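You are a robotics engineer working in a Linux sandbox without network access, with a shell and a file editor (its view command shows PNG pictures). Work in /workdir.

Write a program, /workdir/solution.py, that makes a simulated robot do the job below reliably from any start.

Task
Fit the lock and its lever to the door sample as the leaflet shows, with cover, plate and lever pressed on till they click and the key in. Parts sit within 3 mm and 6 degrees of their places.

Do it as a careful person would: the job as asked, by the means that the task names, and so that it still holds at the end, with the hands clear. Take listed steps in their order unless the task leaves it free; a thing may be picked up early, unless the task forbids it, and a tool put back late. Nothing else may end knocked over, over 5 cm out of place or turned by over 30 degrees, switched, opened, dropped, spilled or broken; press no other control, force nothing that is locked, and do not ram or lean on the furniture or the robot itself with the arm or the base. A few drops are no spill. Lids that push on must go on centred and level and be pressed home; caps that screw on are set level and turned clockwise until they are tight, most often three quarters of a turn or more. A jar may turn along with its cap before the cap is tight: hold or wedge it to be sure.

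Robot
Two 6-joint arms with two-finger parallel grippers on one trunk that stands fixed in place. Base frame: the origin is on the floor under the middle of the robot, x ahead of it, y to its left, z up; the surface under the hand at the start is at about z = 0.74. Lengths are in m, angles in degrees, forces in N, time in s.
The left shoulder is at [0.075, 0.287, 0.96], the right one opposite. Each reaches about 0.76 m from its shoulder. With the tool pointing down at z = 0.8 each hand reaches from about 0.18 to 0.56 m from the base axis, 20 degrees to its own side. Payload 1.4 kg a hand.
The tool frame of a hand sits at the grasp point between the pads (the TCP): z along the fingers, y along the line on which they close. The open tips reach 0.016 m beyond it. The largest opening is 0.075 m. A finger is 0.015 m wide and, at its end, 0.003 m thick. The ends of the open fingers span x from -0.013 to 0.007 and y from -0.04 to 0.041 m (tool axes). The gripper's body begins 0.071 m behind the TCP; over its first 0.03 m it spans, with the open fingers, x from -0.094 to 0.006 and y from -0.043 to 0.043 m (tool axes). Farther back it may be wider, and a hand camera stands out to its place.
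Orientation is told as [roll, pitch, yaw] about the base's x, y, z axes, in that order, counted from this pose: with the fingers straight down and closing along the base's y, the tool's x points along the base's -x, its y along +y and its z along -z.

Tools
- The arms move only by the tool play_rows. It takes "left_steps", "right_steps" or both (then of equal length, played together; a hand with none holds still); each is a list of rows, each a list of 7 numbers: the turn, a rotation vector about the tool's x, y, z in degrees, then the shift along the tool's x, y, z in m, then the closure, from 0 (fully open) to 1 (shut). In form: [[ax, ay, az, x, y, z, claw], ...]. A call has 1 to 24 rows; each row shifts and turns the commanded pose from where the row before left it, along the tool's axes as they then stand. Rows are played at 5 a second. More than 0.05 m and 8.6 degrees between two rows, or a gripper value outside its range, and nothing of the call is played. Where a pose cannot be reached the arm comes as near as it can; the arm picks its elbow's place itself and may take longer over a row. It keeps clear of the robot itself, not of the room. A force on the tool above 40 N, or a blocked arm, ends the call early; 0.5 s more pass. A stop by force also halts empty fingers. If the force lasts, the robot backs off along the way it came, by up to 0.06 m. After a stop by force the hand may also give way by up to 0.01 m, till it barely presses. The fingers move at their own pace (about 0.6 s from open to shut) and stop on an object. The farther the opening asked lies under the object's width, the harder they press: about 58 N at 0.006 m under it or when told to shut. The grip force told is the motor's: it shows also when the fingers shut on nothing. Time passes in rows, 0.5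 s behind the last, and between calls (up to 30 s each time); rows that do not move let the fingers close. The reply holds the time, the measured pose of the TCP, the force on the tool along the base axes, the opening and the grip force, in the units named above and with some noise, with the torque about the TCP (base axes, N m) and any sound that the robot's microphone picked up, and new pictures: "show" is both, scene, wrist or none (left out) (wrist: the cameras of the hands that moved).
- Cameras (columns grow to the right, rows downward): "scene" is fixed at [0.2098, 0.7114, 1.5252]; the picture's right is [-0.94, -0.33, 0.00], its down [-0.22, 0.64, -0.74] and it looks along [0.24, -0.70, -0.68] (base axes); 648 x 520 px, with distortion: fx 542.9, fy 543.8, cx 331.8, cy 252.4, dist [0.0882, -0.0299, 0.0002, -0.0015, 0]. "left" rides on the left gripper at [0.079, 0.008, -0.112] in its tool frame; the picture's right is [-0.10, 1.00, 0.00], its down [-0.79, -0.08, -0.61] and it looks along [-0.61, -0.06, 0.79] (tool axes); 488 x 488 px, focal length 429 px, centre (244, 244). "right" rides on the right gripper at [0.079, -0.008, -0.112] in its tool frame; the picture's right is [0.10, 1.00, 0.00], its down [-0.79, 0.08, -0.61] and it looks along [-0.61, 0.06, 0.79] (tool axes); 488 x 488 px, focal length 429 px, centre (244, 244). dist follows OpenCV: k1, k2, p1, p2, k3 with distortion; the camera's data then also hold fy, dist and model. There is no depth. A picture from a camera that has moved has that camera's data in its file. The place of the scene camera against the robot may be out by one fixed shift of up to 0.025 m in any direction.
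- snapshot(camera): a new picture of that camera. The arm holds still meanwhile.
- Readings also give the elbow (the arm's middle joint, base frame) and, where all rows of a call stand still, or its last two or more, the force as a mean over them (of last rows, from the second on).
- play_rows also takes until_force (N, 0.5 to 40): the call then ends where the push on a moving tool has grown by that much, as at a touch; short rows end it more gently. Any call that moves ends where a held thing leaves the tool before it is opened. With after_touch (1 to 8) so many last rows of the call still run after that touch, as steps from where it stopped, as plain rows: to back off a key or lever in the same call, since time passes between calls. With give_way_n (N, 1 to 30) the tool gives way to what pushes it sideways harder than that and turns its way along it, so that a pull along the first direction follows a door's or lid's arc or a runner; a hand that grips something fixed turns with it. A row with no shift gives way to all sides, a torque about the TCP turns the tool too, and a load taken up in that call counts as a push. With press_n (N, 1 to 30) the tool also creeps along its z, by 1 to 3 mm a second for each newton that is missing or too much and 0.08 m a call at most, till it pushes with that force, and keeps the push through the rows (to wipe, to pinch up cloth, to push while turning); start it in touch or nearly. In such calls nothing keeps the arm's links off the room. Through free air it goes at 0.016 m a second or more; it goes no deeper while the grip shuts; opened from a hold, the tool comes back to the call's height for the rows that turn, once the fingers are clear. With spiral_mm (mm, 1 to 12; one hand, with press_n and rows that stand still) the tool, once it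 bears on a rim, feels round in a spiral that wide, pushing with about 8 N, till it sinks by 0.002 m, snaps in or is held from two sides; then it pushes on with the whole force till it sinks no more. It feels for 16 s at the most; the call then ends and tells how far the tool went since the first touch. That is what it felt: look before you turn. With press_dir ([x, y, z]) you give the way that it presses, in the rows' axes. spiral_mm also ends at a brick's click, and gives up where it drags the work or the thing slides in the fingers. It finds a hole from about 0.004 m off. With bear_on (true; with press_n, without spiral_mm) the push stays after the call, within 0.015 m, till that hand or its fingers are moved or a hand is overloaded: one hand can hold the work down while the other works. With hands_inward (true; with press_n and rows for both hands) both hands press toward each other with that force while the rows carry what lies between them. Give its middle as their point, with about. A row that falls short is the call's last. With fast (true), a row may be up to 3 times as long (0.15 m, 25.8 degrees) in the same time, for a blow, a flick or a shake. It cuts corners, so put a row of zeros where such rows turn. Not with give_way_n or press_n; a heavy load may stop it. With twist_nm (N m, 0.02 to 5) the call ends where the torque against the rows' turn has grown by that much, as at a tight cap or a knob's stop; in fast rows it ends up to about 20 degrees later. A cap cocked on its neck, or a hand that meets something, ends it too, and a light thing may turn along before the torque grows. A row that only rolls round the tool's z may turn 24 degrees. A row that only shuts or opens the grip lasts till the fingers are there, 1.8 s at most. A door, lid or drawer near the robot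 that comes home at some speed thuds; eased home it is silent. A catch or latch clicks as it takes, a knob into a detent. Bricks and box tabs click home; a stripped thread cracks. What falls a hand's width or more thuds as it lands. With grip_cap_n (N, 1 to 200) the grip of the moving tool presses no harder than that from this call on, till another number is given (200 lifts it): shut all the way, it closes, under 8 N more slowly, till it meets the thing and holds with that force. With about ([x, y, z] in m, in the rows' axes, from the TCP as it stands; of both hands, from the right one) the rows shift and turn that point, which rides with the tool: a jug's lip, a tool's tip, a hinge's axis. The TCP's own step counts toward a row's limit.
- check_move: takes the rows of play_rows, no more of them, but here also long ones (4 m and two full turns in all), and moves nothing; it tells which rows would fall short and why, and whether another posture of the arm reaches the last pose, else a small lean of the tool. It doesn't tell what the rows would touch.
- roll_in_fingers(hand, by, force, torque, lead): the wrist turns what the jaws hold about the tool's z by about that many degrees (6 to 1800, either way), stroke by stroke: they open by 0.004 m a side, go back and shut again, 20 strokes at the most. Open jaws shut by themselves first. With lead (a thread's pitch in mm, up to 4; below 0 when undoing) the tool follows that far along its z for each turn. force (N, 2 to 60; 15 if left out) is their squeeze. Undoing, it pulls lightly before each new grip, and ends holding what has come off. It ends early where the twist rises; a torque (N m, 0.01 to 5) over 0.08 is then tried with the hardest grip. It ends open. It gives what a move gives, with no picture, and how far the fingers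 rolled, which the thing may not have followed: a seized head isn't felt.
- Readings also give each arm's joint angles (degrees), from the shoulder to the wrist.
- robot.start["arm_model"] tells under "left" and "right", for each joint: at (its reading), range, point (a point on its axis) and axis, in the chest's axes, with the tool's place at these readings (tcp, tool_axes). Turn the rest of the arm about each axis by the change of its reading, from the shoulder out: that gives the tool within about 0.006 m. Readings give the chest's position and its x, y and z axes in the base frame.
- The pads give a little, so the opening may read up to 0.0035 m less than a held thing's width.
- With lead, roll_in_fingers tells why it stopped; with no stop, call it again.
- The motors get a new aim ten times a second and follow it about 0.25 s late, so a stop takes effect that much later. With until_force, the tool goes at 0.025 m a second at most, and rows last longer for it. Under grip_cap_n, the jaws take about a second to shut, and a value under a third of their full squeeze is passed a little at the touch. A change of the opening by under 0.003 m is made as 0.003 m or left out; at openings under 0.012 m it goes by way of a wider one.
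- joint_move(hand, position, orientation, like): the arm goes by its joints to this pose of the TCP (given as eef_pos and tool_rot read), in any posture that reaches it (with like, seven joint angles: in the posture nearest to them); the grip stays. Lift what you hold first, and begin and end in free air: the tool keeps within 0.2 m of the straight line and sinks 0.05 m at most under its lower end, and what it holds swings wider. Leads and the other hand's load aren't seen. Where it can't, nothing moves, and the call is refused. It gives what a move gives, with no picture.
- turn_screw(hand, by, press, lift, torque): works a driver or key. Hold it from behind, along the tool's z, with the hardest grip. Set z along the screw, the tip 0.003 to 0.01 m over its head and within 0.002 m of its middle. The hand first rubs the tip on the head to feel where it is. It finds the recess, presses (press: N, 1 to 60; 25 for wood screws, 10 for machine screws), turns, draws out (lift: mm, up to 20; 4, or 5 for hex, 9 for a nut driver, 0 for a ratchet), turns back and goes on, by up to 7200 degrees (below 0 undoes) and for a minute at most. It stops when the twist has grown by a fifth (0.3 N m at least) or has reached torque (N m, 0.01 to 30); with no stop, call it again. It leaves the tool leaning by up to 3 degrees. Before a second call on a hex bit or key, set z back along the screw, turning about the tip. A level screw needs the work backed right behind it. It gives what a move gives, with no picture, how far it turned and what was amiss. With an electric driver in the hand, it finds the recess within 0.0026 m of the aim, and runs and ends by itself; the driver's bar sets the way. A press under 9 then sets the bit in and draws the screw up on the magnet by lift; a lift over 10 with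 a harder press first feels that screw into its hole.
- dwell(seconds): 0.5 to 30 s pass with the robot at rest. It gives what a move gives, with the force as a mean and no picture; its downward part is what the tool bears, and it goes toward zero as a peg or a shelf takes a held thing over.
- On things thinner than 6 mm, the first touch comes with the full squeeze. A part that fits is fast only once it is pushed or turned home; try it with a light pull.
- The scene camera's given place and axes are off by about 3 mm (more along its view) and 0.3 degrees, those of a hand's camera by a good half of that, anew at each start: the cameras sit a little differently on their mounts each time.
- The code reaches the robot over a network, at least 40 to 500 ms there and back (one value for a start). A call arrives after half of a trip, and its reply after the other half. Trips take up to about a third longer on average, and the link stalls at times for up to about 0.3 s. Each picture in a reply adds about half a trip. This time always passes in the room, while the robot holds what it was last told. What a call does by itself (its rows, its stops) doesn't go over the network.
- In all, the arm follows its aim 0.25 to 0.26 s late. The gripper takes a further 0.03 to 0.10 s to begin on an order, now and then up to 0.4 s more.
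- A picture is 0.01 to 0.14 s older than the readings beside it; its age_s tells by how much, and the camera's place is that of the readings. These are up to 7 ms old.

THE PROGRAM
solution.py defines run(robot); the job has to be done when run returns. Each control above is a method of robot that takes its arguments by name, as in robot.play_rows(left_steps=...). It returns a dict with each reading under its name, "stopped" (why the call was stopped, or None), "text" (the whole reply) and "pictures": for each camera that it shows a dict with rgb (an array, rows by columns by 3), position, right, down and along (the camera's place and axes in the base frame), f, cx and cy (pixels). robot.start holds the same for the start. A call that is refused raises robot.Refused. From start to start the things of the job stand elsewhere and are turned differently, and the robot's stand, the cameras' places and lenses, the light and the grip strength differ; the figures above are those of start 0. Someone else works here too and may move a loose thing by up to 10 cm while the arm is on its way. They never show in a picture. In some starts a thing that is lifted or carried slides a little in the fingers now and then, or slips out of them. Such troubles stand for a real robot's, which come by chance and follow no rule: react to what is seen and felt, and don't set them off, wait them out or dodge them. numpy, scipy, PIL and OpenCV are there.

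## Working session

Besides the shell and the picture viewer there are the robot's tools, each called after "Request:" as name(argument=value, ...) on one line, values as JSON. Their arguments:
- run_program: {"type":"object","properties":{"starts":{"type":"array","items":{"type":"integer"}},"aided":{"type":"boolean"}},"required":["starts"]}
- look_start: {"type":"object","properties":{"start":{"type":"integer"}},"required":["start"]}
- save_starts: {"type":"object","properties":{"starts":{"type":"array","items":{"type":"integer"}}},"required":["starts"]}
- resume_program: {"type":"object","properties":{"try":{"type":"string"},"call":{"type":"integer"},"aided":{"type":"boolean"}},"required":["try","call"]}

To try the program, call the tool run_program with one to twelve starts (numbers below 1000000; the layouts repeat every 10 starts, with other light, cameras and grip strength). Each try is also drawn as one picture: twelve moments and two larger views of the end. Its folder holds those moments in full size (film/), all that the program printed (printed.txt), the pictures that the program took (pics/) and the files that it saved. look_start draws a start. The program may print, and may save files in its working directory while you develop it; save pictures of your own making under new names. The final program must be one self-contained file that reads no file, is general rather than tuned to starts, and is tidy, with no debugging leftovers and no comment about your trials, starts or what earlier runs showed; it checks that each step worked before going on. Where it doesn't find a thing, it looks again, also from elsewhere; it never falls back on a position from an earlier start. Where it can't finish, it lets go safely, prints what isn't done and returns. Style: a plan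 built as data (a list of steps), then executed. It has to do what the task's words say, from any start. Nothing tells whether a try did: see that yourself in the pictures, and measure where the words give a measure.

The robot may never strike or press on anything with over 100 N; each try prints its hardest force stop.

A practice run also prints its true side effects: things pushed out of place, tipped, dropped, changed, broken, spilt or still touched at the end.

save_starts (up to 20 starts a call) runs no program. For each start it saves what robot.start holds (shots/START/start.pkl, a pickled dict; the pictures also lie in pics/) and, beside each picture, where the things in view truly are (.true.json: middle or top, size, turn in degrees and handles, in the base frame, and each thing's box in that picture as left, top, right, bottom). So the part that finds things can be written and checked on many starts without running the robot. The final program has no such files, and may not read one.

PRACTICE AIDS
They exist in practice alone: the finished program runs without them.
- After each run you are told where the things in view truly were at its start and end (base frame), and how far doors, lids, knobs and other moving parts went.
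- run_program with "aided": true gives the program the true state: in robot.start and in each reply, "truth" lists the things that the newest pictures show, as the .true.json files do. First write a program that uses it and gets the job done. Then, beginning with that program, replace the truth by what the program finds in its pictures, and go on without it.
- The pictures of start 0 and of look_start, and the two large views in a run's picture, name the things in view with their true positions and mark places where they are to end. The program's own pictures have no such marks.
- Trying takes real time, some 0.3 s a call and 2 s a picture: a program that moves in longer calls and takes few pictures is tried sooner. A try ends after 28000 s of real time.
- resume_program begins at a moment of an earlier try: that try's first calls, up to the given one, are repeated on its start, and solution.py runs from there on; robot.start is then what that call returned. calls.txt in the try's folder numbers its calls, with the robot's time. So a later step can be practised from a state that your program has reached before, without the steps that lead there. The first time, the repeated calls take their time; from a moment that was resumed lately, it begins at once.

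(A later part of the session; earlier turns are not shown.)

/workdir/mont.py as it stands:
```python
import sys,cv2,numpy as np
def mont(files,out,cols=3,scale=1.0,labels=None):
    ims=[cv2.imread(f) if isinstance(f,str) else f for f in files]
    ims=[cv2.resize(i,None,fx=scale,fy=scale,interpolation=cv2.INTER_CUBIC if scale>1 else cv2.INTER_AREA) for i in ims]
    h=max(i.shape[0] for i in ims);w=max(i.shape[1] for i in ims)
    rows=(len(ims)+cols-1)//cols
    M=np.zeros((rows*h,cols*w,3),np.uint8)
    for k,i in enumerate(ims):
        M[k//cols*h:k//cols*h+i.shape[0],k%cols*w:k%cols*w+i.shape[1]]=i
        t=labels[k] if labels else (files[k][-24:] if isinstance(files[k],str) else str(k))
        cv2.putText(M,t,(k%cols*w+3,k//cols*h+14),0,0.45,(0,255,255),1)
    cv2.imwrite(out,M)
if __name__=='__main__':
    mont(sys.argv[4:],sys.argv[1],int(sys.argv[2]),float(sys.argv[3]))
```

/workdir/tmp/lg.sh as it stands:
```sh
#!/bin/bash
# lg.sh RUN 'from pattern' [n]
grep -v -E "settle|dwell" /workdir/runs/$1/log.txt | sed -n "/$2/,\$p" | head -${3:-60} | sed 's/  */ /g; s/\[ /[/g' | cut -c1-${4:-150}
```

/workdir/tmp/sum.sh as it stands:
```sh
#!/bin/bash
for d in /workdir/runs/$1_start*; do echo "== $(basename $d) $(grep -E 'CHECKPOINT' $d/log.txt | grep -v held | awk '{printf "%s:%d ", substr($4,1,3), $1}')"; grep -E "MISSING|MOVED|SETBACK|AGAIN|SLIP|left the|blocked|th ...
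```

Request:
run_program(starts=[44,45,46,47,48,49])

```text
start 44: the program ran to its end; ended at 786 s after 471 calls; force stops 0; side effects: dl key is still touched; picture: runs/038_start44/film.png
truly, at the start (base frame, m): mortise lock middle [0.532, 0.235, 0.771], turned -80.0 degrees; lock cylinder middle [0.661, -0.349, 0.774], turned -145.0 degrees; square spindle middle [0.398, -0.302, 0.791], turned -100.0 degrees; handle rose middle [0.464, -0.329, 0.769], turned -100.0 degrees; door key middle [0.375, -0.436, 0.772], turned -100.0 degrees; rose cover middle [0.4, 0.372, 0.745], turned -54.0 degrees; keyhole plate middle [0.396, 0.229, 0.744], turned -138.0 degrees; door lever middle [0.49, -0.455, 0.798], turned -100.0 degrees; fittings holder middle [0.425, -0.383, 0.768], turned -100.0 degrees; lock rest middle [0.542, 0.236, 0.752], turned -80.0 degrees
truly, at the end (base frame, m): mortise lock middle [0.56, -0.055, 0.786], turned -90.0 degrees; lock cylinder middle [0.58, -0.105, 0.786], turned -91.0 degrees; square spindle middle [0.58, -0.025, 0.798], turned -91.0 degrees; handle rose middle [0.58, -0.025, 0.806], turned -90.0 degrees; door key middle [0.573, -0.098, 0.869], turned -91.0 degrees; rose cover middle [0.58, -0.025, 0.812], turned -160.0 degrees; keyhole plate middle [0.58, -0.105, 0.812], turned -90.0 degrees; door lever middle [0.636, -0.028, 0.846], turned -94.0 degrees; fittings holder middle [0.425, -0.383, 0.768], turned -100.0 degrees; door lock leaflet middle [0.9, 0.04, 0.873], turned -88.0 degrees; lock rest middle [0.545, 0.237, 0.752], turned -80.0 degrees; drain grate middle [0.481, 0.485, 0.76], turned -90.0 degrees; grate rest middle [0.481, 0.485, 0.749], turned -90.0 degrees; drain frame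 middle [0.485, 0.615, 0.76], turned -90.0 degrees; dip tube middle [0.585, 0.482, 0.761], turned -90.0 degrees

start 45: the program ran to its end; ended at 610 s after 374 calls; force stops 0; side effects: none; picture: runs/038_start45/film.png
truly, at the start (base frame, m): mortise lock middle [0.653, 0.222, 0.771], turned -105.0 degrees; lock cylinder middle [0.393, -0.405, 0.774], turned 8.0 degrees; square spindle middle [0.496, -0.378, 0.791], turned -69.0 degrees; handle rose middle [0.567, -0.366, 0.769], turned -69.0 degrees; door key middle [0.545, -0.504, 0.772], turned -69.0 degrees; rose cover middle [0.465, 0.17, 0.745], turned -71.0 degrees; keyhole plate middle [0.365, 0.09, 0.744], turned -72.0 degrees; door lever middle [0.654, -0.461, 0.798], turned -69.0 degrees; fittings holder middle [0.561, -0.433, 0.768], turned -69.0 degrees
truly, at the end (base frame, m): mortise lock middle [0.509, -0.055, 0.786], turned -90.0 degrees; lock cylinder middle [0.53, -0.106, 0.786], turned -90.0 degrees; square spindle middle [0.53, -0.025, 0.798], turned -90.0 degrees; handle rose middle [0.53, -0.025, 0.806], turned -90.0 degrees; door key middle [0.53, -0.097, 0.822], turned -91.0 degrees; rose cover middle [0.53, -0.025, 0.812], turned -92.0 degrees; keyhole plate middle [0.53, -0.105, 0.812], turned -90.0 degrees; door lever middle [0.586, -0.026, 0.846], turned -91.0 degrees; fittings holder middle [0.56, -0.434, 0.768], turned -69.0 degrees

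start 46: the program ran to its end; ended at 241 s after 96 calls; force stops 0; side effects: none; picture: runs/038_start46/film.png
truly, at the start (base frame, m): mortise lock middle [0.589, 0.288, 0.771], turned -108.0 degrees; lock cylinder middle [0.559, -0.255, 0.774], turned 136.0 degrees; square spindle middle [0.29, -0.372, 0.791], turned -62.0 degrees; handle rose middle [0.359, -0.352, 0.769], turned -62.0 degrees; door key middle [0.354, -0.491, 0.772], turned -62.0 degrees; rose cover middle [0.39, 0.169, 0.745], turned -144.0 degrees; keyhole plate middle [0.293, -0.012, 0.744], turned -53.0 degrees; door lever middle [0.457, -0.436, 0.798], turned -62.0 degrees; fittings holder middle [0.361, -0.419, 0.768], turned -62.0 degrees
truly, at the end (base frame, m): mortise lock middle [0.51, -0.054, 0.786], turned -90.0 degrees; lock cylinder middle [0.56, -0.258, 0.774], turned 136.0 degrees; square spindle middle [0.29, -0.372, 0.791], turned -62.0 degrees; handle rose middle [0.359, -0.352, 0.769], turned -62.0 degrees; keyhole plate middle [0.293, -0.012, 0.744], turned -53.0 degrees; door lever middle [0.457, -0.436, 0.798], turned -62.0 degrees; door lock leaflet middle [0.813, -0.033, 0.873], turned -92.0 degrees; fittings holder middle [0.361, -0.419, 0.768], turned -62.0 degrees; drain grate middle [0.431, 0.485, 0.76], turned -90.0 degrees; grate rest middle [0.431, 0.485, 0.749], turned -90.0 degrees; dip tube middle [0.535, 0.482, 0.761], turned -90.0 degrees; drain frame middle [0.435, 0.615, 0.76], turned -90.0 degrees

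start 47: the program ran to its end; ended at 516 s after 302 calls; force stops 0; side effects: none; picture: runs/038_start47/film.png
truly, at the start (base frame, m): mortise lock middle [0.597, 0.229, 0.771], turned -115.0 degrees; lock cylinder middle [0.348, -0.343, 0.774], turned -41.0 degrees; square spindle middle [0.46, -0.303, 0.791], turned -93.0 degrees; handle rose middle [0.529, -0.321, 0.769], turned -93.0 degrees; door key middle [0.453, -0.438, 0.772], turned -93.0 degrees; rose cover middle [0.411, -0.081, 0.745], turned 86.0 degrees; keyhole plate middle [0.449, 0.173, 0.744], turned -23.0 degrees; door lever middle [0.57, -0.443, 0.798], turned -93.0 degrees; fittings holder middle [0.496, -0.38, 0.768], turned -93.0 degrees; lock rest middle [0.605, 0.226, 0.752], turned -115.0 degrees
truly, at the end (base frame, m): mortise lock middle [0.509, -0.105, 0.786], turned -90.0 degrees; lock cylinder middle [0.53, -0.155, 0.786], turned -90.0 degrees; door key middle [0.53, -0.147, 0.822], turned -91.0 degrees; rose cover middle [0.53, -0.075, 0.812], turned 87.0 degrees; keyhole plate middle [0.53, -0.155, 0.812], turned -90.0 degrees; door lever middle [0.586, -0.075, 0.846], turned -90.0 degrees; drain grate middle [0.431, 0.435, 0.76], turned -90.0 degrees; grate rest middle [0.431, 0.435, 0.749], turned -90.0 degrees; fittings holder middle [0.496, -0.38, 0.768], turned -93.0 degrees; drain frame middle [0.435, 0.565, 0.76], turned -90.0 degrees; dip tube middle [0.535, 0.432, 0.761], turned -90.0 degrees; trap cup middle [0.542, 0.515, 0.772], turned -90.0 degrees

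start 48: the program crashed; ended at 344 s after 164 calls; force stops 1, the hardest at 63 N; side effects: dl lock is still touched; dl cylinder is still touched; picture: runs/038_start48/film.png
truly, at the start (base frame, m): mortise lock middle [0.615, 0.307, 0.771], turned -64.0 degrees; lock cylinder middle [0.403, -0.002, 0.774], turned -40.0 degrees; handle rose middle [0.473, -0.24, 0.769], turned -98.0 degrees; door key middle [0.387, -0.35, 0.772], turned -98.0 degrees; rose cover middle [0.47, 0.435, 0.745], turned 52.0 degrees; keyhole plate middle [0.403, 0.068, 0.744], turned -110.0 degrees; door lever middle [0.503, -0.366, 0.798], turned -98.0 degrees; fittings holder middle [0.435, -0.296, 0.768], turned -98.0 degrees
truly, at the end (base frame, m): mortise lock middle [0.444, -0.039, 0.781], turned -100.0 degrees; lock cylinder middle [0.288, -0.243, 0.774], turned -10.0 degrees; square spindle middle [0.405, -0.216, 0.791], turned -98.0 degrees; handle rose middle [0.473, -0.24, 0.769], turned -98.0 degrees; door key middle [0.387, -0.35, 0.772], turned -98.0 degrees; rose cover middle [0.47, 0.435, 0.745], turned 52.0 degrees; keyhole plate middle [0.387, 0.073, 0.744], turned -89.0 degrees; door lever middle [0.503, -0.366, 0.798], turned -98.0 degrees; fittings holder middle [0.435, -0.296, 0.768], turned -98.0 degrees; lock rest middle [0.627, 0.312, 0.752], turned -64.0 degrees
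Traceback (most recent call last):
  File "solution.py", line 29, in run
    job.fit(name);checkpoint(job,name)
    ~~~~~~~^^^^^^
  File "/workdir/src/k_job.py", line 29, in fit
    self.put_in(part, choice)
    ~~~~~~~~~~~^^^^^^^^^^^^^^
  File "/workdir/src/k_job.py", line 40, in put_in
    self.slide_lock_in(choice.hand)
    ~~~~~~~~~~~~~~~~~~^^^^^^^^^^^^^
  File "/workdir/src/k_job.py", line 229, in slide_lock_in
    if not self.catch_mortise(hand, offset):
           ~~~~~~~~~~~~~~~~~~^^^^^^^^^^^^^^
  File "/workdir/src/k_job.py", line 212, in catch_mortise
    arms.glide(hand, self.lock_tool(hand, depth + 1, 5, offset, 3, 3), force=force, point=corner)
    ~~~~~~~~~~^^^^^^^^^^^^^^^^^^^^^^^^^^^^^^^^^^^^^^^^^^^^^^^^^^^^^^^^^^^^^^^^^^^^^^^^^^^^^^^^^^^
  File "/workdir/src/g_arms.py", line 184, in glide
    return self.trace(hand, poses, **options)
           ~~~~~~~~~~^^^^^^^^^^^^^^^^^^^^^^^^
  File "/workdir/src/g_arms.py", line 175, in trace
    return self.follow(hand, [self.as_read(hand, self.chains[hand].joints(tool)) for tool in poses], **options)
           ~~~~~~~~~~~^^^^^^^^^^^^^^^^^^^^^^^^^^^^^^^^^^^^^^^^^^^^^^^^^^^^^^^^^^^^^^^^^^^^^^^^^^^^^^^^^^^^^^^^^
  File "/workdir/src/g_arms.py", line 162, in follow
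    return self.play(hand, aims, free and not force.any())
           ~~~~~~~~~^^^^^^^^^^^^^^^^^^^^^^^^^^^^^^^^^^^^^^
  File "/workdir/src/g_arms.py", line 145, in play
    reply = self.send(hand, rows[first:first + 24])
  File "/workdir/src/g_arms.py", line 68, in send
    reply = self.absorb(self.robot.play_rows(**{hand + "_steps": rows}, **options))
                        ~~~~~~~~~~~~~~~~~~~~^^^^^^^^^^^^^^^^^^^^^^^^^^^^^^^^^^^^^^
  File "<string>", line 23, in call
Refused: row 1 steps farther than a row can; nothing moved

start 49: the program ran to its end; ended at 501 s after 309 calls; force stops 0; side effects: none; picture: runs/038_start49/film.png
truly, at the start (base frame, m): mortise lock middle [0.617, 0.296, 0.771], turned -73.0 degrees; lock cylinder middle [0.466, -0.273, 0.774], turned 47.0 degrees; square spindle middle [0.42, -0.342, 0.791], turned -94.0 degrees; handle rose middle [0.489, -0.362, 0.769], turned -94.0 degrees; rose cover middle [0.346, 0.144, 0.745], turned -120.0 degrees; keyhole plate middle [0.362, 0.005, 0.744], turned -51.0 degrees; door lever middle [0.527, -0.485, 0.798], turned -94.0 degrees; fittings holder middle [0.455, -0.419, 0.768], turned -94.0 degrees
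truly, at the end (base frame, m): mortise lock middle [0.509, -0.055, 0.786], turned -90.0 degrees; lock cylinder middle [0.53, -0.106, 0.786], turned -90.0 degrees; door key middle [0.53, -0.097, 0.822], turned -90.0 degrees; rose cover middle [0.53, -0.025, 0.812], turned -167.0 degrees; keyhole plate middle [0.53, -0.105, 0.812], turned -90.0 degrees; door lever middle [0.586, -0.025, 0.846], turned -90.0 degrees; door lock leaflet middle [0.776, -0.123, 0.873], turned -107.0 degrees; fittings holder middle [0.455, -0.419, 0.768], turned -94.0 degrees; drain grate middle [0.431, 0.485, 0.76], turned -90.0 degrees; dip tube middle [0.535, 0.482, 0.761], turned -90.0 degrees; lock rest middle [0.629, 0.3, 0.752], turned -73.0 degrees
```

```bash
cd /workdir; tmp/sum.sh 038
```

```text
== 038_start44 sur:71 loc:134 cyl:215 spi:268 ros:324 cov:396 pla:459 lev:528 
184.5 AGAIN
592.0 AGAIN
635.7 AGAIN
676.9 AGAIN
701.4 AGAIN
738.3 AGAIN
781.0 AGAIN
786.0 SETBACK the key does not go in
== 038_start45 sur:75 loc:136 cyl:199 spi:251 ros:300 cov:363 pla:426 lev:484 key:605 
610.0 DONE
== 038_start46 sur:89 loc:156 sli:186 
185.1 CALL 73 F [-1.6, -0.9, -3.0] stopped in row 5 (right hand): the held thing left the tool
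185.1 MISSING the cylinder slipped out of the fingers
185.1 SLIP cylinder at [ 571. -251. 100.] lowest 34.0 from [ 563. -253. 68.] opening 0.0
240.4 SETBACK 
== 038_start47 sur:59 loc:129 cyl:189 spi:240 ros:290 cov:347 pla:405 lev:456 key:511 
476.8 excess 1.6171731050284686
515.7 DONE
== 038_start48 sur:70 
308.8 CALL 126 F [-1.6, 1.9, 0.1] left hand out of reach, approached as far as the arm can: row 5 (row 5: the arm would meet the robot's body; short by 0.012 m and 0.0 de
== 038_start49 sur:72 loc:132 cyl:195 spi:249 ros:292 cov:351 pla:401 lev:452 
472.2 excess 1.3091700090204366
501.2 SETBACK the key does not sit in its place
```

```bash
cd /workdir && grep -h "TAKE cyl" runs/038*/log.txt | cut -c1-90; grep -h "TAKE key" runs/038*/log.txt | cut -c1-90; tmp/lg.sh 038_start49 'TAKE key' 40 | grep -v "pic.*holder"; tmp/lg.sh 038_start44 'TAKE key' 50 | grep -v "pic.*holder"
```

```text
134.5 TAKE cylinder right 20.16816627687814 [ 7.1  0.  -7.1] 0.033
136.9 TAKE cylinder right 13.904225876244006 [ 0.   1.7 -9.8] 0.017
156.2 TAKE cylinder right 15.947941971226626 [ 0.   5.7 -8.2] 0.017
129.1 TAKE cylinder right 11.324756295356602 [  0.   0. -10.] 0.017
 70.3 TAKE cylinder right 44.37656592585011 [ -0.   -0.9 -10. ] 0.017
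132.6 TAKE cylinder right 13.7390718708659 [ 0.   1.7 -9.8] 0.017
528.4 TAKE key right 15.670842731642049 [ 5.   0.  -8.7] 0.0246
484.9 TAKE key right 16.042225395132274 [ 5.7  0.  -8.2] 0.0246
456.8 TAKE key right 11.949391702236673 [  0.   0. -10.] 0.005200000000000001
452.5 TAKE key right 13.414922462499622 [ 0.   1.7 -9.8] 0.005200000000000001
452.5 TAKE key right 13.414922462499622 [0. 1.7 -9.8] 0.005200000000000001
460.2 pic 66 r key 0.72/71 s15 [0.1 -2. 1.1 -3. -0. 0.3]
462.3 pic 67 r key 0.72/71 s19 [-0.1 0.5 -4.9 1.4 -0.2 0.2]
466.7 pic 68 r key 0.65/71 s4 [0.7 -0.2 0.5 0.7 -0.3 0.4]
468.6 closed 4.8999999999999995 5.2
472.2 excess 1.3091700090204366
472.2 pic 70 r key 0.73/48 s1 [-1.1 0.2 -0.1 0.8 0.2 1.3]
472.2 in hand [0.1 -0.1 0.9 -0.1 -1.3 1.3]
473.9 CHECKPOINT 289 held key
480.3 pic 71 r door 0.71/54 s4 [1.7 -0.2 -0.2 0. -0.2 0.1]
480.3 pic 71 r key 0.56/50 s2 [-0.3 0.1 0.1 0.5 -0.1 -1.3]
483.8 pic 72 r door 0.69/55 s1 [0.3 0.1 -0.5 0.1 0. -0. ]
483.8 pic 72 r key 0.75/50 s1 [-0.1 0.3 0.6 -0.2 0.1 -0.3]
485.2 pic 73 r door 0.70/54 s1 [0.4 -0.1 -0.1 0.1 -0. -0. ]
485.2 pic 73 r key 0.69/48 s3 [0. 0.6 1.5 -0.3 0. -0.3]
489.2 off [-0.2 0.7 22.1] [0.2 0. 0. ]
491.4 off [0.6 2.9 21.5] [1.1 -1. 0.1]
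492.8 off [-0.3 -2.8 14.5] [-0.5 0.3 -0.2]
495.0 off [-0.7 -2.8 -3.6] [-0.4 0.3 -0.3]
495.0 off [-0.7 -2.8 -3.6] [-0.4 0.3 -0.3]
501.2 pic 74 r door 0.77/48 s1 [0.4 0.4 0.4 0.2 -0.1 0. ]
501.2 pic 74 r key 0.61/71 s21 [-0.3 1.3 9.2 0.4 0.4 0.8]
501.2 off [-0.6 0.9 7.7] [0.4 0.4 0.8]
501.2 SETBACK the key does not sit in its place
528.4 TAKE key right 15.670842731642049 [5. 0. -8.7] 0.0246
535.4 pic 68 r key 0.73/86 s3 [0.4 -0.8 -1. -0.3 -1.2 -0. ]
539.0 pic 69 r key 0.78/86 s2 [0.5 -0.1 -0.7 0.4 -0.3 -0.3]
543.4 pic 70 r key 0.73/86 s2 [0.1 0.1 0.1 0.1 -0.5 0.2]
545.5 closed 24.099999999999998 24.6
549.3 excess -0.05067795636799116
549.3 pic 71 r key 0.66/74 s2 [-0.8 -0.7 0.3 -0.1 -2.2 -0.1]
549.3 in hand [0.3 -0.2 0.9 0.1 2.4 0.4]
551.3 CHECKPOINT 313 held key
556.8 pic 72 r door 0.57/54 s0 [-0.1 -0.2 -0.2 -0. 0. -0.1]
556.8 pic 72 r key 0.78/74 s19 [3. -0. -2.7 0.4 -1.9 0.7]
558.8 pic 73 r door 0.64/45 s0 [0.1 -0.3 0. -0. -0. -0.1]
558.8 pic 73 r key 0.77/74 s0 [0.3 0. -0.2 0. -0. -0. ]
560.6 pic 74 r door 0.63/44 s2 [-0. 0.6 -0.2 0.1 -0. 0.1]
560.6 pic 74 r key 0.78/74 s0 [0.3 0. -0.2 -0. 0.1 -0. ]
564.0 off [-1.7 -0.9 18.5] [-0.1 0.2 -0.1]
566.4 off [-1.5 -1.2 17.1] [0.1 -0.5 0. ]
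567.9 off [-1.7 -0.2 17. ] [-0.1 -0.1 0.2]
569.4 off [-1.7 -0.7 17.2] [-0.1 0.1 -0.3]
571.0 off [-0.9 -0.4 16.9] [0. -0.1 -0.4]
572.5 off [-1. 2.9 17.7] [0.6 -0.2 1.5]
574.0 off [-0.7 -0.4 17.3] [0.3 -0.2 0. ]
575.5 off [-1.2 1.1 17.2] [0.4 -0.1 -1.3]
577.1 off [-0.1 -0.5 17.2] [-0.1 -0.3 1.2]
578.6 off [-1.9 -0.3 16.1] [-0.1 0. 1.6]
581.0 off [-0.7 -0.2 16.9] [0.4 -0.7 0.3]
582.5 off [-0.1 -0. 17.7] [0.3 -0.3 -0. ]
584.0 off [-0.2 -1.1 17.3] [0. -0.4 -0.4]
585.5 off [-0.9 0.4 17.3] [-0. -0.3 -0.4]
587.2 off [-0.5 -1. 17.5] [-0.4 -0.2 1. ]
588.7 off [-1.5 -1.2 17.2] [-0.2 0.2 0.2]
590.2 off [-1. 5.9 17.6] [0.9 -0.3 -1.5]
592.0 off [0.6 7.2 16.4] [1.1 -0.8 1. ]
592.0 AGAIN
593.6 off [0.9 6. 16.7] [1.2 -1.2 0.8]
597.3 pic 75 r door 0.62/45 s0 [-0.2 0.2 -0.2 0.1 0. -0. ]
597.3 pic 75 r key 0.75/74 s0 [0.3 -0. -0.1 0. 0.3 -0. ]
600.1 pic 76 r door 0.65/45 s0 [0.1 -0. 0.1 -0.1 -0. 0. ]
600.1 pic 76 r key 0.76/74 s0 [0. -0. -0. 0. -0. -0.]
601.8 pic 77 r door 0.66/42 s1 [-0.1 0.4 -0.3 -0. 0. 0. ]
601.8 pic 77 r key 0.77/74 s0 [-0. 0. 0. -0. -0.1 0.1]
604.1 off [-0.1 -0.6 23.3] [-0.1 0.1 0. ]
606.5 off [1.6 -0.4 21.2] [0.1 -0.8 -0.1]
608.6 off [2.2 -0.2 21.7] [0.1 -0.7 -0.1]
610.3 off [-3.3 -2.9 17.1] [-0.7 0.9 -0. ]
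612.7 off [-2.9 -2.4 17.8] [-0.3 0.2 0.1]
```

```bash
cd /workdir && grep -v -E "dwell" runs/038_start48/log.txt | sed -n '/TAKE/,$p' | grep -v -E "settle|pic.* (door|holder)" | sed 's/  */ /g; s/\[ /[/g' | cut -c1-190 | head -90
```

```text
 70.3 TAKE cylinder right 44.37656592585011 [-0. -0.9 -10. ] 0.017
 79.5 pic 10 r cylinder 0.64/136 s10 [0.2 -0.4 -0.6 0.4 0.3 0.2]
 82.7 pic 11 r cylinder 0.64/136 s9 [-0. -0.4 -0.9 0.4 0.1 -0.1]
 88.3 pic 12 r cylinder 0.69/136 s3 [0.2 0.1 -0.6 0.1 0. 0.2]
 90.6 closed 15.8 17.0
 92.3 weight 3.607032577693162
 92.3 pic 13 r cylinder 0.74/122 s0 [0.2 -0.2 -0.5 0.2 0.5 0. ]
 92.3 in hand [-0.5 -0.2 0.8 -0.4 -0.3 0.3]
 96.8 pic 14 r cylinder 0.75/123 s1 [-0.1 0.1 0.3 0.1 -0.1 0.1]
106.9 pic 15 r cylinder 0.68/136 s6 [0.2 -0.5 -0.4 0.3 0.4 -0.3]
106.9 TAKE lock left 15.606482558684451 [9.6 -0.7 -2.7] 0.02012586559517347
118.9 pic 16 l lock 0.74/291/0.86 s1 [-0.2 0.7 0.1 -0.1 -0.1 0.1]
121.4 pic 17 l lock 0.69/297/0.83 s2 [-0.8 0.8 0.7 0.1 -0.1 0.3]
126.1 pic 18 l lock 0.63/270/0.80 s1 [0.3 0.1 -0. 0.1 -0.1 0.1]
129.6 closed 19.8 20.12586559517347
132.2 weight 4.937122692473742
132.2 pic 19 l lock 0.77/122 s104 [5.8 -7.1 -10.3 -0.1 11.6 0. ]
132.2 in hand [6. -1.6 -6.6 -12.3 0.2 0.9]
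134.4 CHECKPOINT 57 held lock
140.0 pic 20 l lock 0.83/99 s34 [-3.6 5.4 0.2 -0.1 0.5 -0.4]
142.9 pic 21 l lock 0.82/100 s0 [-0. 0.3 -0. -0. 0. -0.2]
146.2 corner [-1.4 4.2 0.1] [-0.1 2.9 3. ]
147.4 corner [-1.6 3.8 0.3] [-0.2 2.9 2.9]
148.5 corner [-1.6 4.1 -1.1] [0. 3.1 3. ]
149.7 corner [1.6 8.2 -3.4] [0.4 3.4 3.3]
150.8 corner [2. 9.2 -3. ] [0.5 3.3 3.4]
152.0 corner [2.3 8.9 -2.6] [0.8 3.2 3.3]
153.1 corner [2.5 9. -2.4] [0.2 3.2 3.4]
154.3 corner [2.5 9.4 -2.9] [0.7 3.2 3.5]
155.4 corner [2.8 9.7 -3.1] [0.7 3.2 3.6]
156.6 corner [2.8 9.5 -2.2] [0.3 3.1 3.6]
157.7 corner [4.2 8.5 4.5] [-1. 2.2 3.8]
157.7 corner [4.2 8.5 4.5] [-1. 2.2 3.8]
161.8 corner [4.7 -17.3 4.2] [-0.5 -0.2 -1.1]
164.2 corner [9. -16.8 4.8] [-0.3 -0.6 -2.7]
166.3 corner [9.4 -16.4 4.3] [-0.1 -0.6 -2.5]
168.5 corner [10. -15.7 4.1] [-0.1 -0.7 -2.4]
170.7 corner [10.2 -15.2 4.3] [-0.1 -0.8 -2.4]
172.8 corner [10.6 -15.1 4.1] [-0.1 -0.8 -2.3]
175.0 corner [11.4 -14.4 3.8] [-0.1 -0.9 -2.2]
177.1 corner [13.2 -13. 3.2] [-0. -0.8 -1.7]
179.3 corner [17.9 -8.1 2.5] [0.2 -0.7 -1.1]
181.4 corner [21.3 -5.2 1.8] [0.4 -0.7 -0.6]
186.3 pic 22 l lock 0.75/79 s1142 [7.3 -19.4 0.6 -0.2 -0.6 -18.2]
189.5 pic 23 l lock 0.73/87 s3 [0.8 -0.8 -0.3 0. 0.2 -0.7]
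193.4 corner [-0.3 5.4 2.1] [0.1 2.3 3. ]
194.6 corner [4.5 9.1 0.7] [-0.8 2.4 3.5]
194.6 corner [4.5 9.1 0.7] [-0.8 2.4 3.5]
198.3 corner [7.1 -9.3 3. ] [0.2 -0.2 0.2]
200.6 corner [7.6 -11.6 2.8] [0.4 -0.5 -1.4]
202.8 corner [7.8 -11.9 2.4] [0.5 -0.7 -1.8]
205.0 corner [8.9 -12.5 2.2] [0.4 -0.6 -1.7]
207.2 corner [10.6 -11.2 1.3] [0.7 -0.5 -1.5]
209.4 corner [12.5 -9. 0.9] [0.6 -0.4 -1.1]
211.5 corner [20.5 -1.6 0.5] [1.3 -0.5 -0.4]
213.5 corner [28. 3.7 -0. ] [1.5 -0.4 0.5]
215.6 corner [28.2 4.1 0.2] [1.4 -0.8 0.9]
217.8 corner [28.6 4.8 0.1] [1.3 -0.9 1.3]
222.7 pic 24 l lock 0.85/71 s172 [5.1 -15.9 -0.3 -1.5 0. -18.4]
225.1 CALL 107 play_rows {} F [0.8, -5.4, -2.4] left hand out of reach, approached as far as the arm can: row 4 (row 4: joint 5 at its end (1 is at the shoulder); short by 0.007 m and 2.0 de
225.1 pic 25 l lock 0.86/75 s0 [-0. -0.4 0.1 0.2 -0. -0.5]
261.1 corner [-7.7 -1.3 229.1] [-52.8 -23.4 -0.3]
271.2 corner [-14.9 -4.6 244. ] [-56.9 -25.4 -0.5]
281.4 corner [-23.5 -2. 253. ] [-59.9 -27.2 -0.5]
291.9 corner [-31.8 -1.8 280.3] [-64.9 -28.5 -1. ]
302.8 corner [-39.8 1.7 305.1] [-69.5 -30. -0.6]
307.0 CALL 125 play_rows {} F [0.8, -0.9, 3.4] stopped in row 17 (left hand): the force on the tool passed its limit at 63 N (the readings are from after the stop); the commanded pose is now
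307.0 corner [-52.7 -19.9 15.7] [-12.8 -8.1 -7.2]
308.8 CALL 126 play_rows {} F [-1.6, 1.9, 0.1] left hand out of reach, approached as far as the arm can: row 5 (row 5: the arm would meet the robot's body; short by 0.012 m and 0.0 degrees) 
308.8 corner [-54. -23.7 23.9] [-14.4 -8.5 -6.6]
309.9 CALL 127 play_rows {} F [-1.9, 0.5, 6.9] left hand out of reach, approached as far as the arm can: row 2 (row 2: joint 5 at its end (1 is at the shoulder); short by 0.026 m and 3.0 deg
309.9 corner [-54.8 -26.5 14.7] [-14.9 -9.2 -6.8]
311.0 CALL 128 play_rows {} F [-0.4, -1.0, 7.8] left hand out of reach, approached as far as the arm can: row 1 (row 1: joint 5 at its end (1 is at the shoulder); short by 0.029 m and 2.0 de
311.0 corner [-54. -29.4 20.4] [-15.8 -9.8 -6.9]
312.0 CALL 129 play_rows {} F [1.8, -2.8, 6.7] left hand out of reach, approached as far as the arm can: row 1 (row 1: joint 5 at its end (1 is at the shoulder); short by 0.038 m and 3.0 deg
312.0 corner [-54.3 -29.5 21.3] [-16. -10.2 -7. ]
313.0 CALL 130 play_rows {} F [-0.6, 0.1, 8.0] left hand out of reach, approached as far as the arm can: row 1 (row 1: joint 5 at its end (1 is at the shoulder); short by 0.04 m and 3.0 degr
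313.0 corner [-54.3 -29.5 20.8] [-15.9 -10.2 -7. ]
313.9 CALL 131 play_rows {} F [-0.9, 0.1, 7.1] left hand out of reach, approached as far as the arm can: row 1 (row 1: joint 5 at its end (1 is at the shoulder); short by 0.039 m and 3.0 deg
313.9 corner [-54.3 -29.5 20.8] [-15.9 -10.2 -7. ]
314.9 CALL 132 play_rows {} F [0.5, 0.8, 7.4] left hand out of reach, approached as far as the arm can: row 1 (row 1: joint 5 at its end (1 is at the shoulder); short by 0.037 m and 3.0 degr
314.9 corner [-54.3 -29.6 20.7] [-15.9 -10.2 -7. ]
314.9 pic 26 l lock 0.72/59 s4 [0.2 -0.7 0.1 0.3 0.2 0.4]
316.4 CALL 134 play_rows {} F [-0.6, 1.0, 7.6] left hand out of reach, approached as far as the arm can: row 1 (row 1: joint 5 at its end (1 is at the shoulder); short by 0.014 m and 4.0 deg
316.4 pic 27 l lock 0.75/55 s4 [-0.1 -0.8 -0.1 0.1 0.1 0.5]
317.9 CALL 136 play_rows {} F [-2.8, 5.2, 9.5] left hand out of reach, approached as far as the arm can: row 1 (row 1: the arm can't take that pose from this posture; short by 0.014 m and 4.
318.9 CALL 137 play_rows {} F [-2.0, 2.8, 7.5] left hand out of reach, approached as far as the arm can: row 1 (row 1: the arm can't take that pose from this posture; short by 0.03 m and 3.0
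318.9 corner [-52.2 -32.7 21.4] [-15.8 -9.9 -6.1]
319.9 CALL 138 play_rows {} F [-1.2, 2.6, 7.5] left hand out of reach, approached as far as the arm can: row 1 (row 1: the arm can't take that pose from this posture; short by 0.04 m and 3.0
319.9 corner [-52.2 -32.7 21.4] [-15.8 -9.9 -6.1]
```

```bash
cd /workdir && for d in runs/029* runs/030* runs/037* runs/038*; do echo $(basename $d) $(grep -m1 "TAKE lock" $d/log.txt | sed 's/.*\[/[/' | cut -c1-20) $(sed -n '/TAKE lock/,$p' $d/log.txt | grep -m1 closed | cut -c14-18) $(sed -n '/TAKE lock/,$p' $d/log.txt | grep -m1 "in hand" | cut -c7-) $(sed -n '/TAKE lock/,/closed/p' $d/log.txt | grep settle | tail -1 | cut -c16-); done; python mont.py tmp/m.png 3 0.6 runs/038_start44/dbg/07[1247].jpg runs/038_start49/dbg/07[34].jpg
```

```text
029_start33
029_start37
029_start39
030_start37 [ 9.5 0. -3.1] 0.0 19.8 in hand [-1. -0.6 -0.2 -4.5 0.8 0.2] [-0.9 1.5 0.4] [-0.2 -0.1 0.2]
030_start38 [ 9.6 -0.7 -2.7] 0.0 19.8 in hand [ 0.9 -0.2 -0.9 -2.6 -1.1 0.5] [ 0.4 -1.6 -0.3] [0.4 0.1 0.2]
030_start39 [ 9.5 0.7 -3.1] 0.0 19.8 in hand [ 0.8 -0.6 -0.3 -4.6 -0.1 -0.5] [ 0.5 -1.3 -0.5] [ 0.1 0. -0. ]
037_start40 [ 9.4 0. -3.4] 0.0 19.7 in hand [ 0.1 -1.1 -1.1 -5.6 0.1 0.1] [-0.7 -0.6 0.3] [-0.3 0.1 -0.3]
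037_start41 [ 9.6 0. -2.8] 0.0 19.8 in hand [ 6.9 -1.8 -7.6 -13. -2. -0. ] [ 0.3 -1. -0.6] [-0.2 0.1 -0.2]
037_start42 [ 9.2 2.1 -3.3] 0.0 19.7 in hand [-1. -1. -0.3 -6.8 0.9 -1.7] [ 0.4 -1.1 -0.2] [-0. -0. -0.]
037_start43 [ 9.5 0.7 -3.1] 0.0 19.8 in hand [ 0.8 -0.5 -0.8 -4.3 -0.3 -0.4] [ 0.3 0.1 -0.2] [-0.1 0.3 -0.1]
038_start44 [ 9.4 1.4 -3.1] 0.0 19.8 in hand [ 2. -0.7 -0.9 -4.5 -0.3 -1.1] [ 1.1 -1.5 0.4] [-0.2 -0. -0.1]
038_start45 [ 9.5 0. -3.1] 0.0 19.8 in hand [ 0.5 -0.8 -0.6 -4.4 -1.2 0. ] [-0.2 -1.1 -0.6] [-0. -0.4 0. ]
038_start46 [ 9.5 0. -3.1] 0.0 19.8 in hand [-0.5 -0.6 -1.6 -3.3 -0.5 0.3] [-0.3 -2. 0.1] [ 0.5 -0.2 -0.1]
038_start47 [ 9.5 0.7 -3.1] 0.0 19.7 in hand [-0.4 -0.8 -0.5 -4.7 0.4 -0.2] [-0.3 -0.4 -0.7] [-0.2 0.2 0.2]
038_start48 [ 9.6 -0.7 -2.7] 0.0 19.8 in hand [ 6. -1.6 -6.6 -12.3 0.2 0.9] [-0.1 0.4 -0.7] [-0.3 0. -0.2]
038_start49 [ 9.5 0.7 -3.1] 0.0 19.7 in hand [ 1.1 -0.6 -0.6 -4.9 -0.3 -0.6] [-0.5 -1.6 1. ] [-0.2 0.2 -0.1]
```

View /workdir/tmp/m.png

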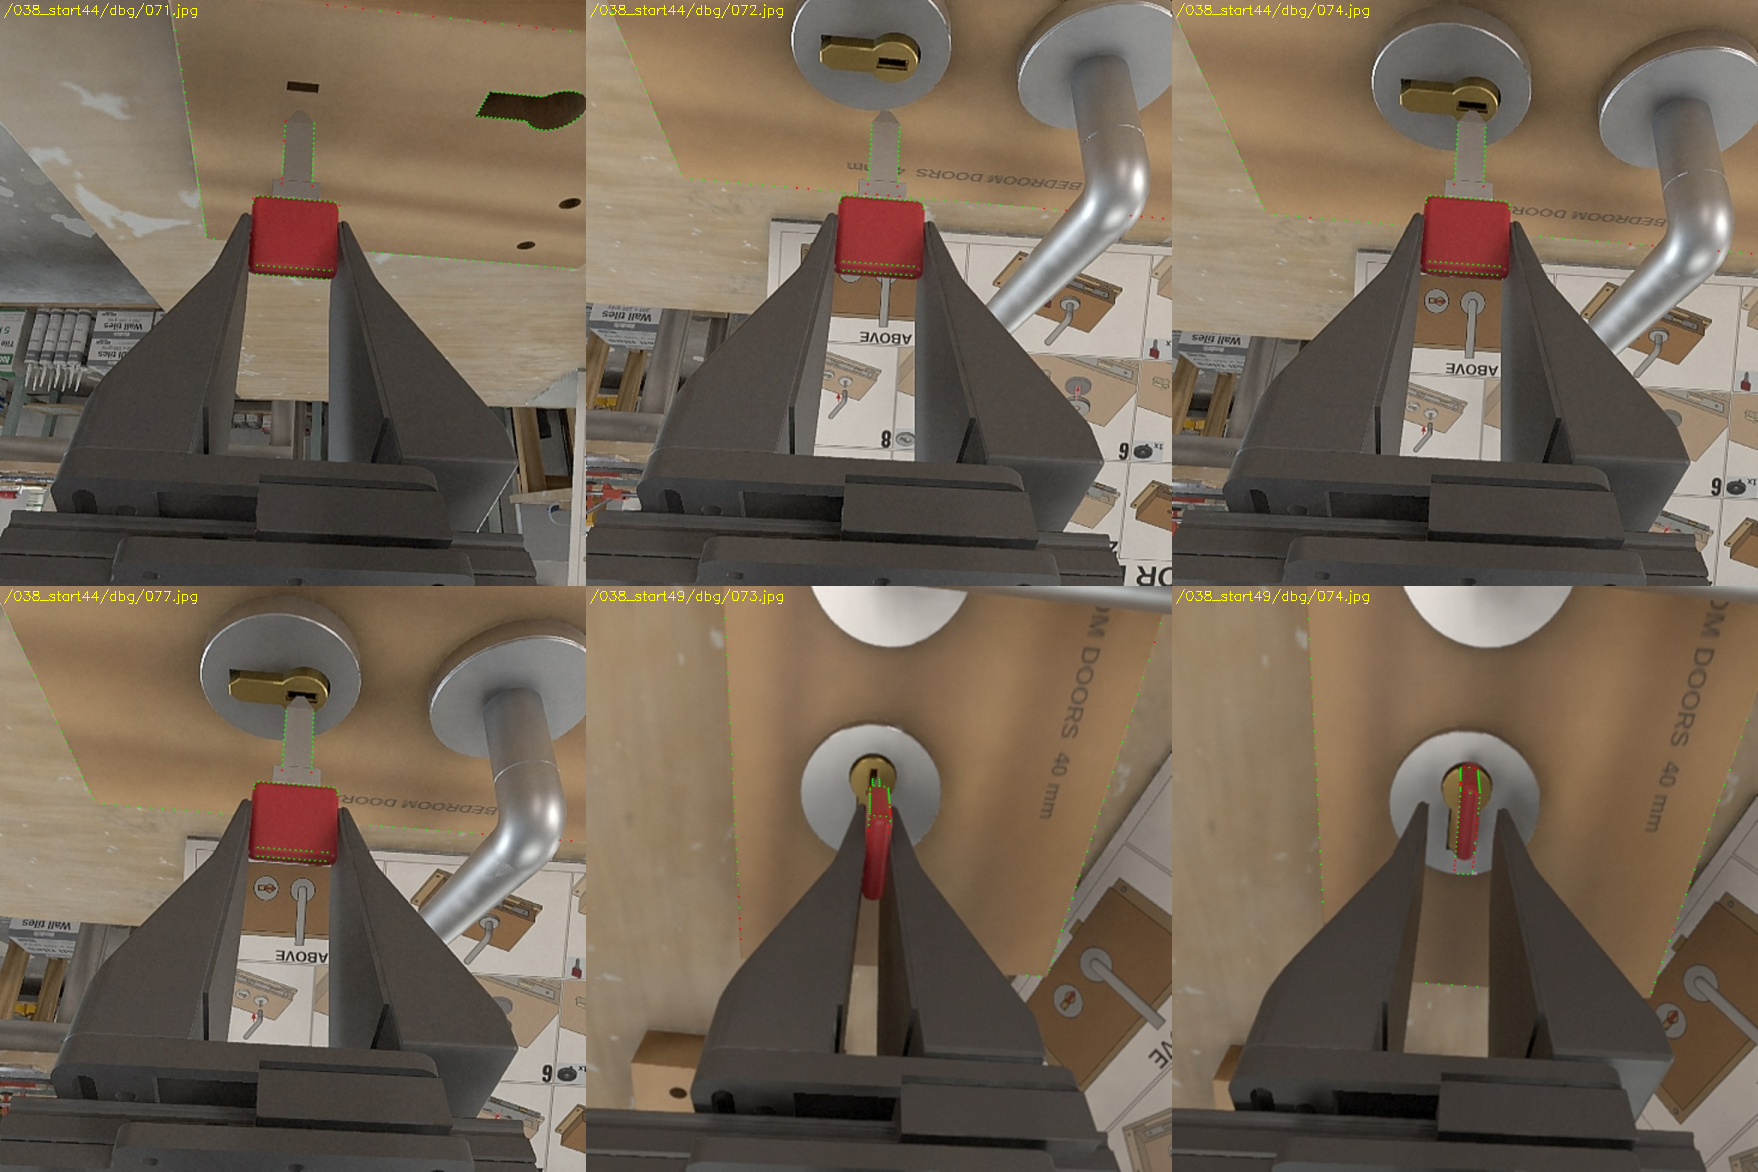

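```bash
cd /workdir && sed -n '/TAKE lock/,/held lock/p' runs/038_start49/log.txt | grep "pic.*lock"| cut -c1-60; python mont.py tmp/m.png 3 0.6 runs/038_start48/dbg/0{18,19,20}.jpg $(sed -n '/TAKE lock/,$p' runs/038_start49/log.txt | grep "pic.*lock" | awk '{printf "runs/038_start49/dbg/%03d.jpg\n",$3}' | sed -n 3,5p)
```

```text
 80.9   pic 10 l lock 0.76/307/0.87 s5 [ 0.3  0.8 -0.2 -0.4 
 82.9   pic 11 l lock 0.72/272/0.90 s4 [-1.  -0.9  0.2 -0.  
 86.9   pic 12 l lock 0.66/210/0.89 s2 [-0.   0.7  0.2  0.  
 91.2   pic 13 l lock 0.69/144 s10 [ 3.3 -2.2  0.8  0.1  3.8
```

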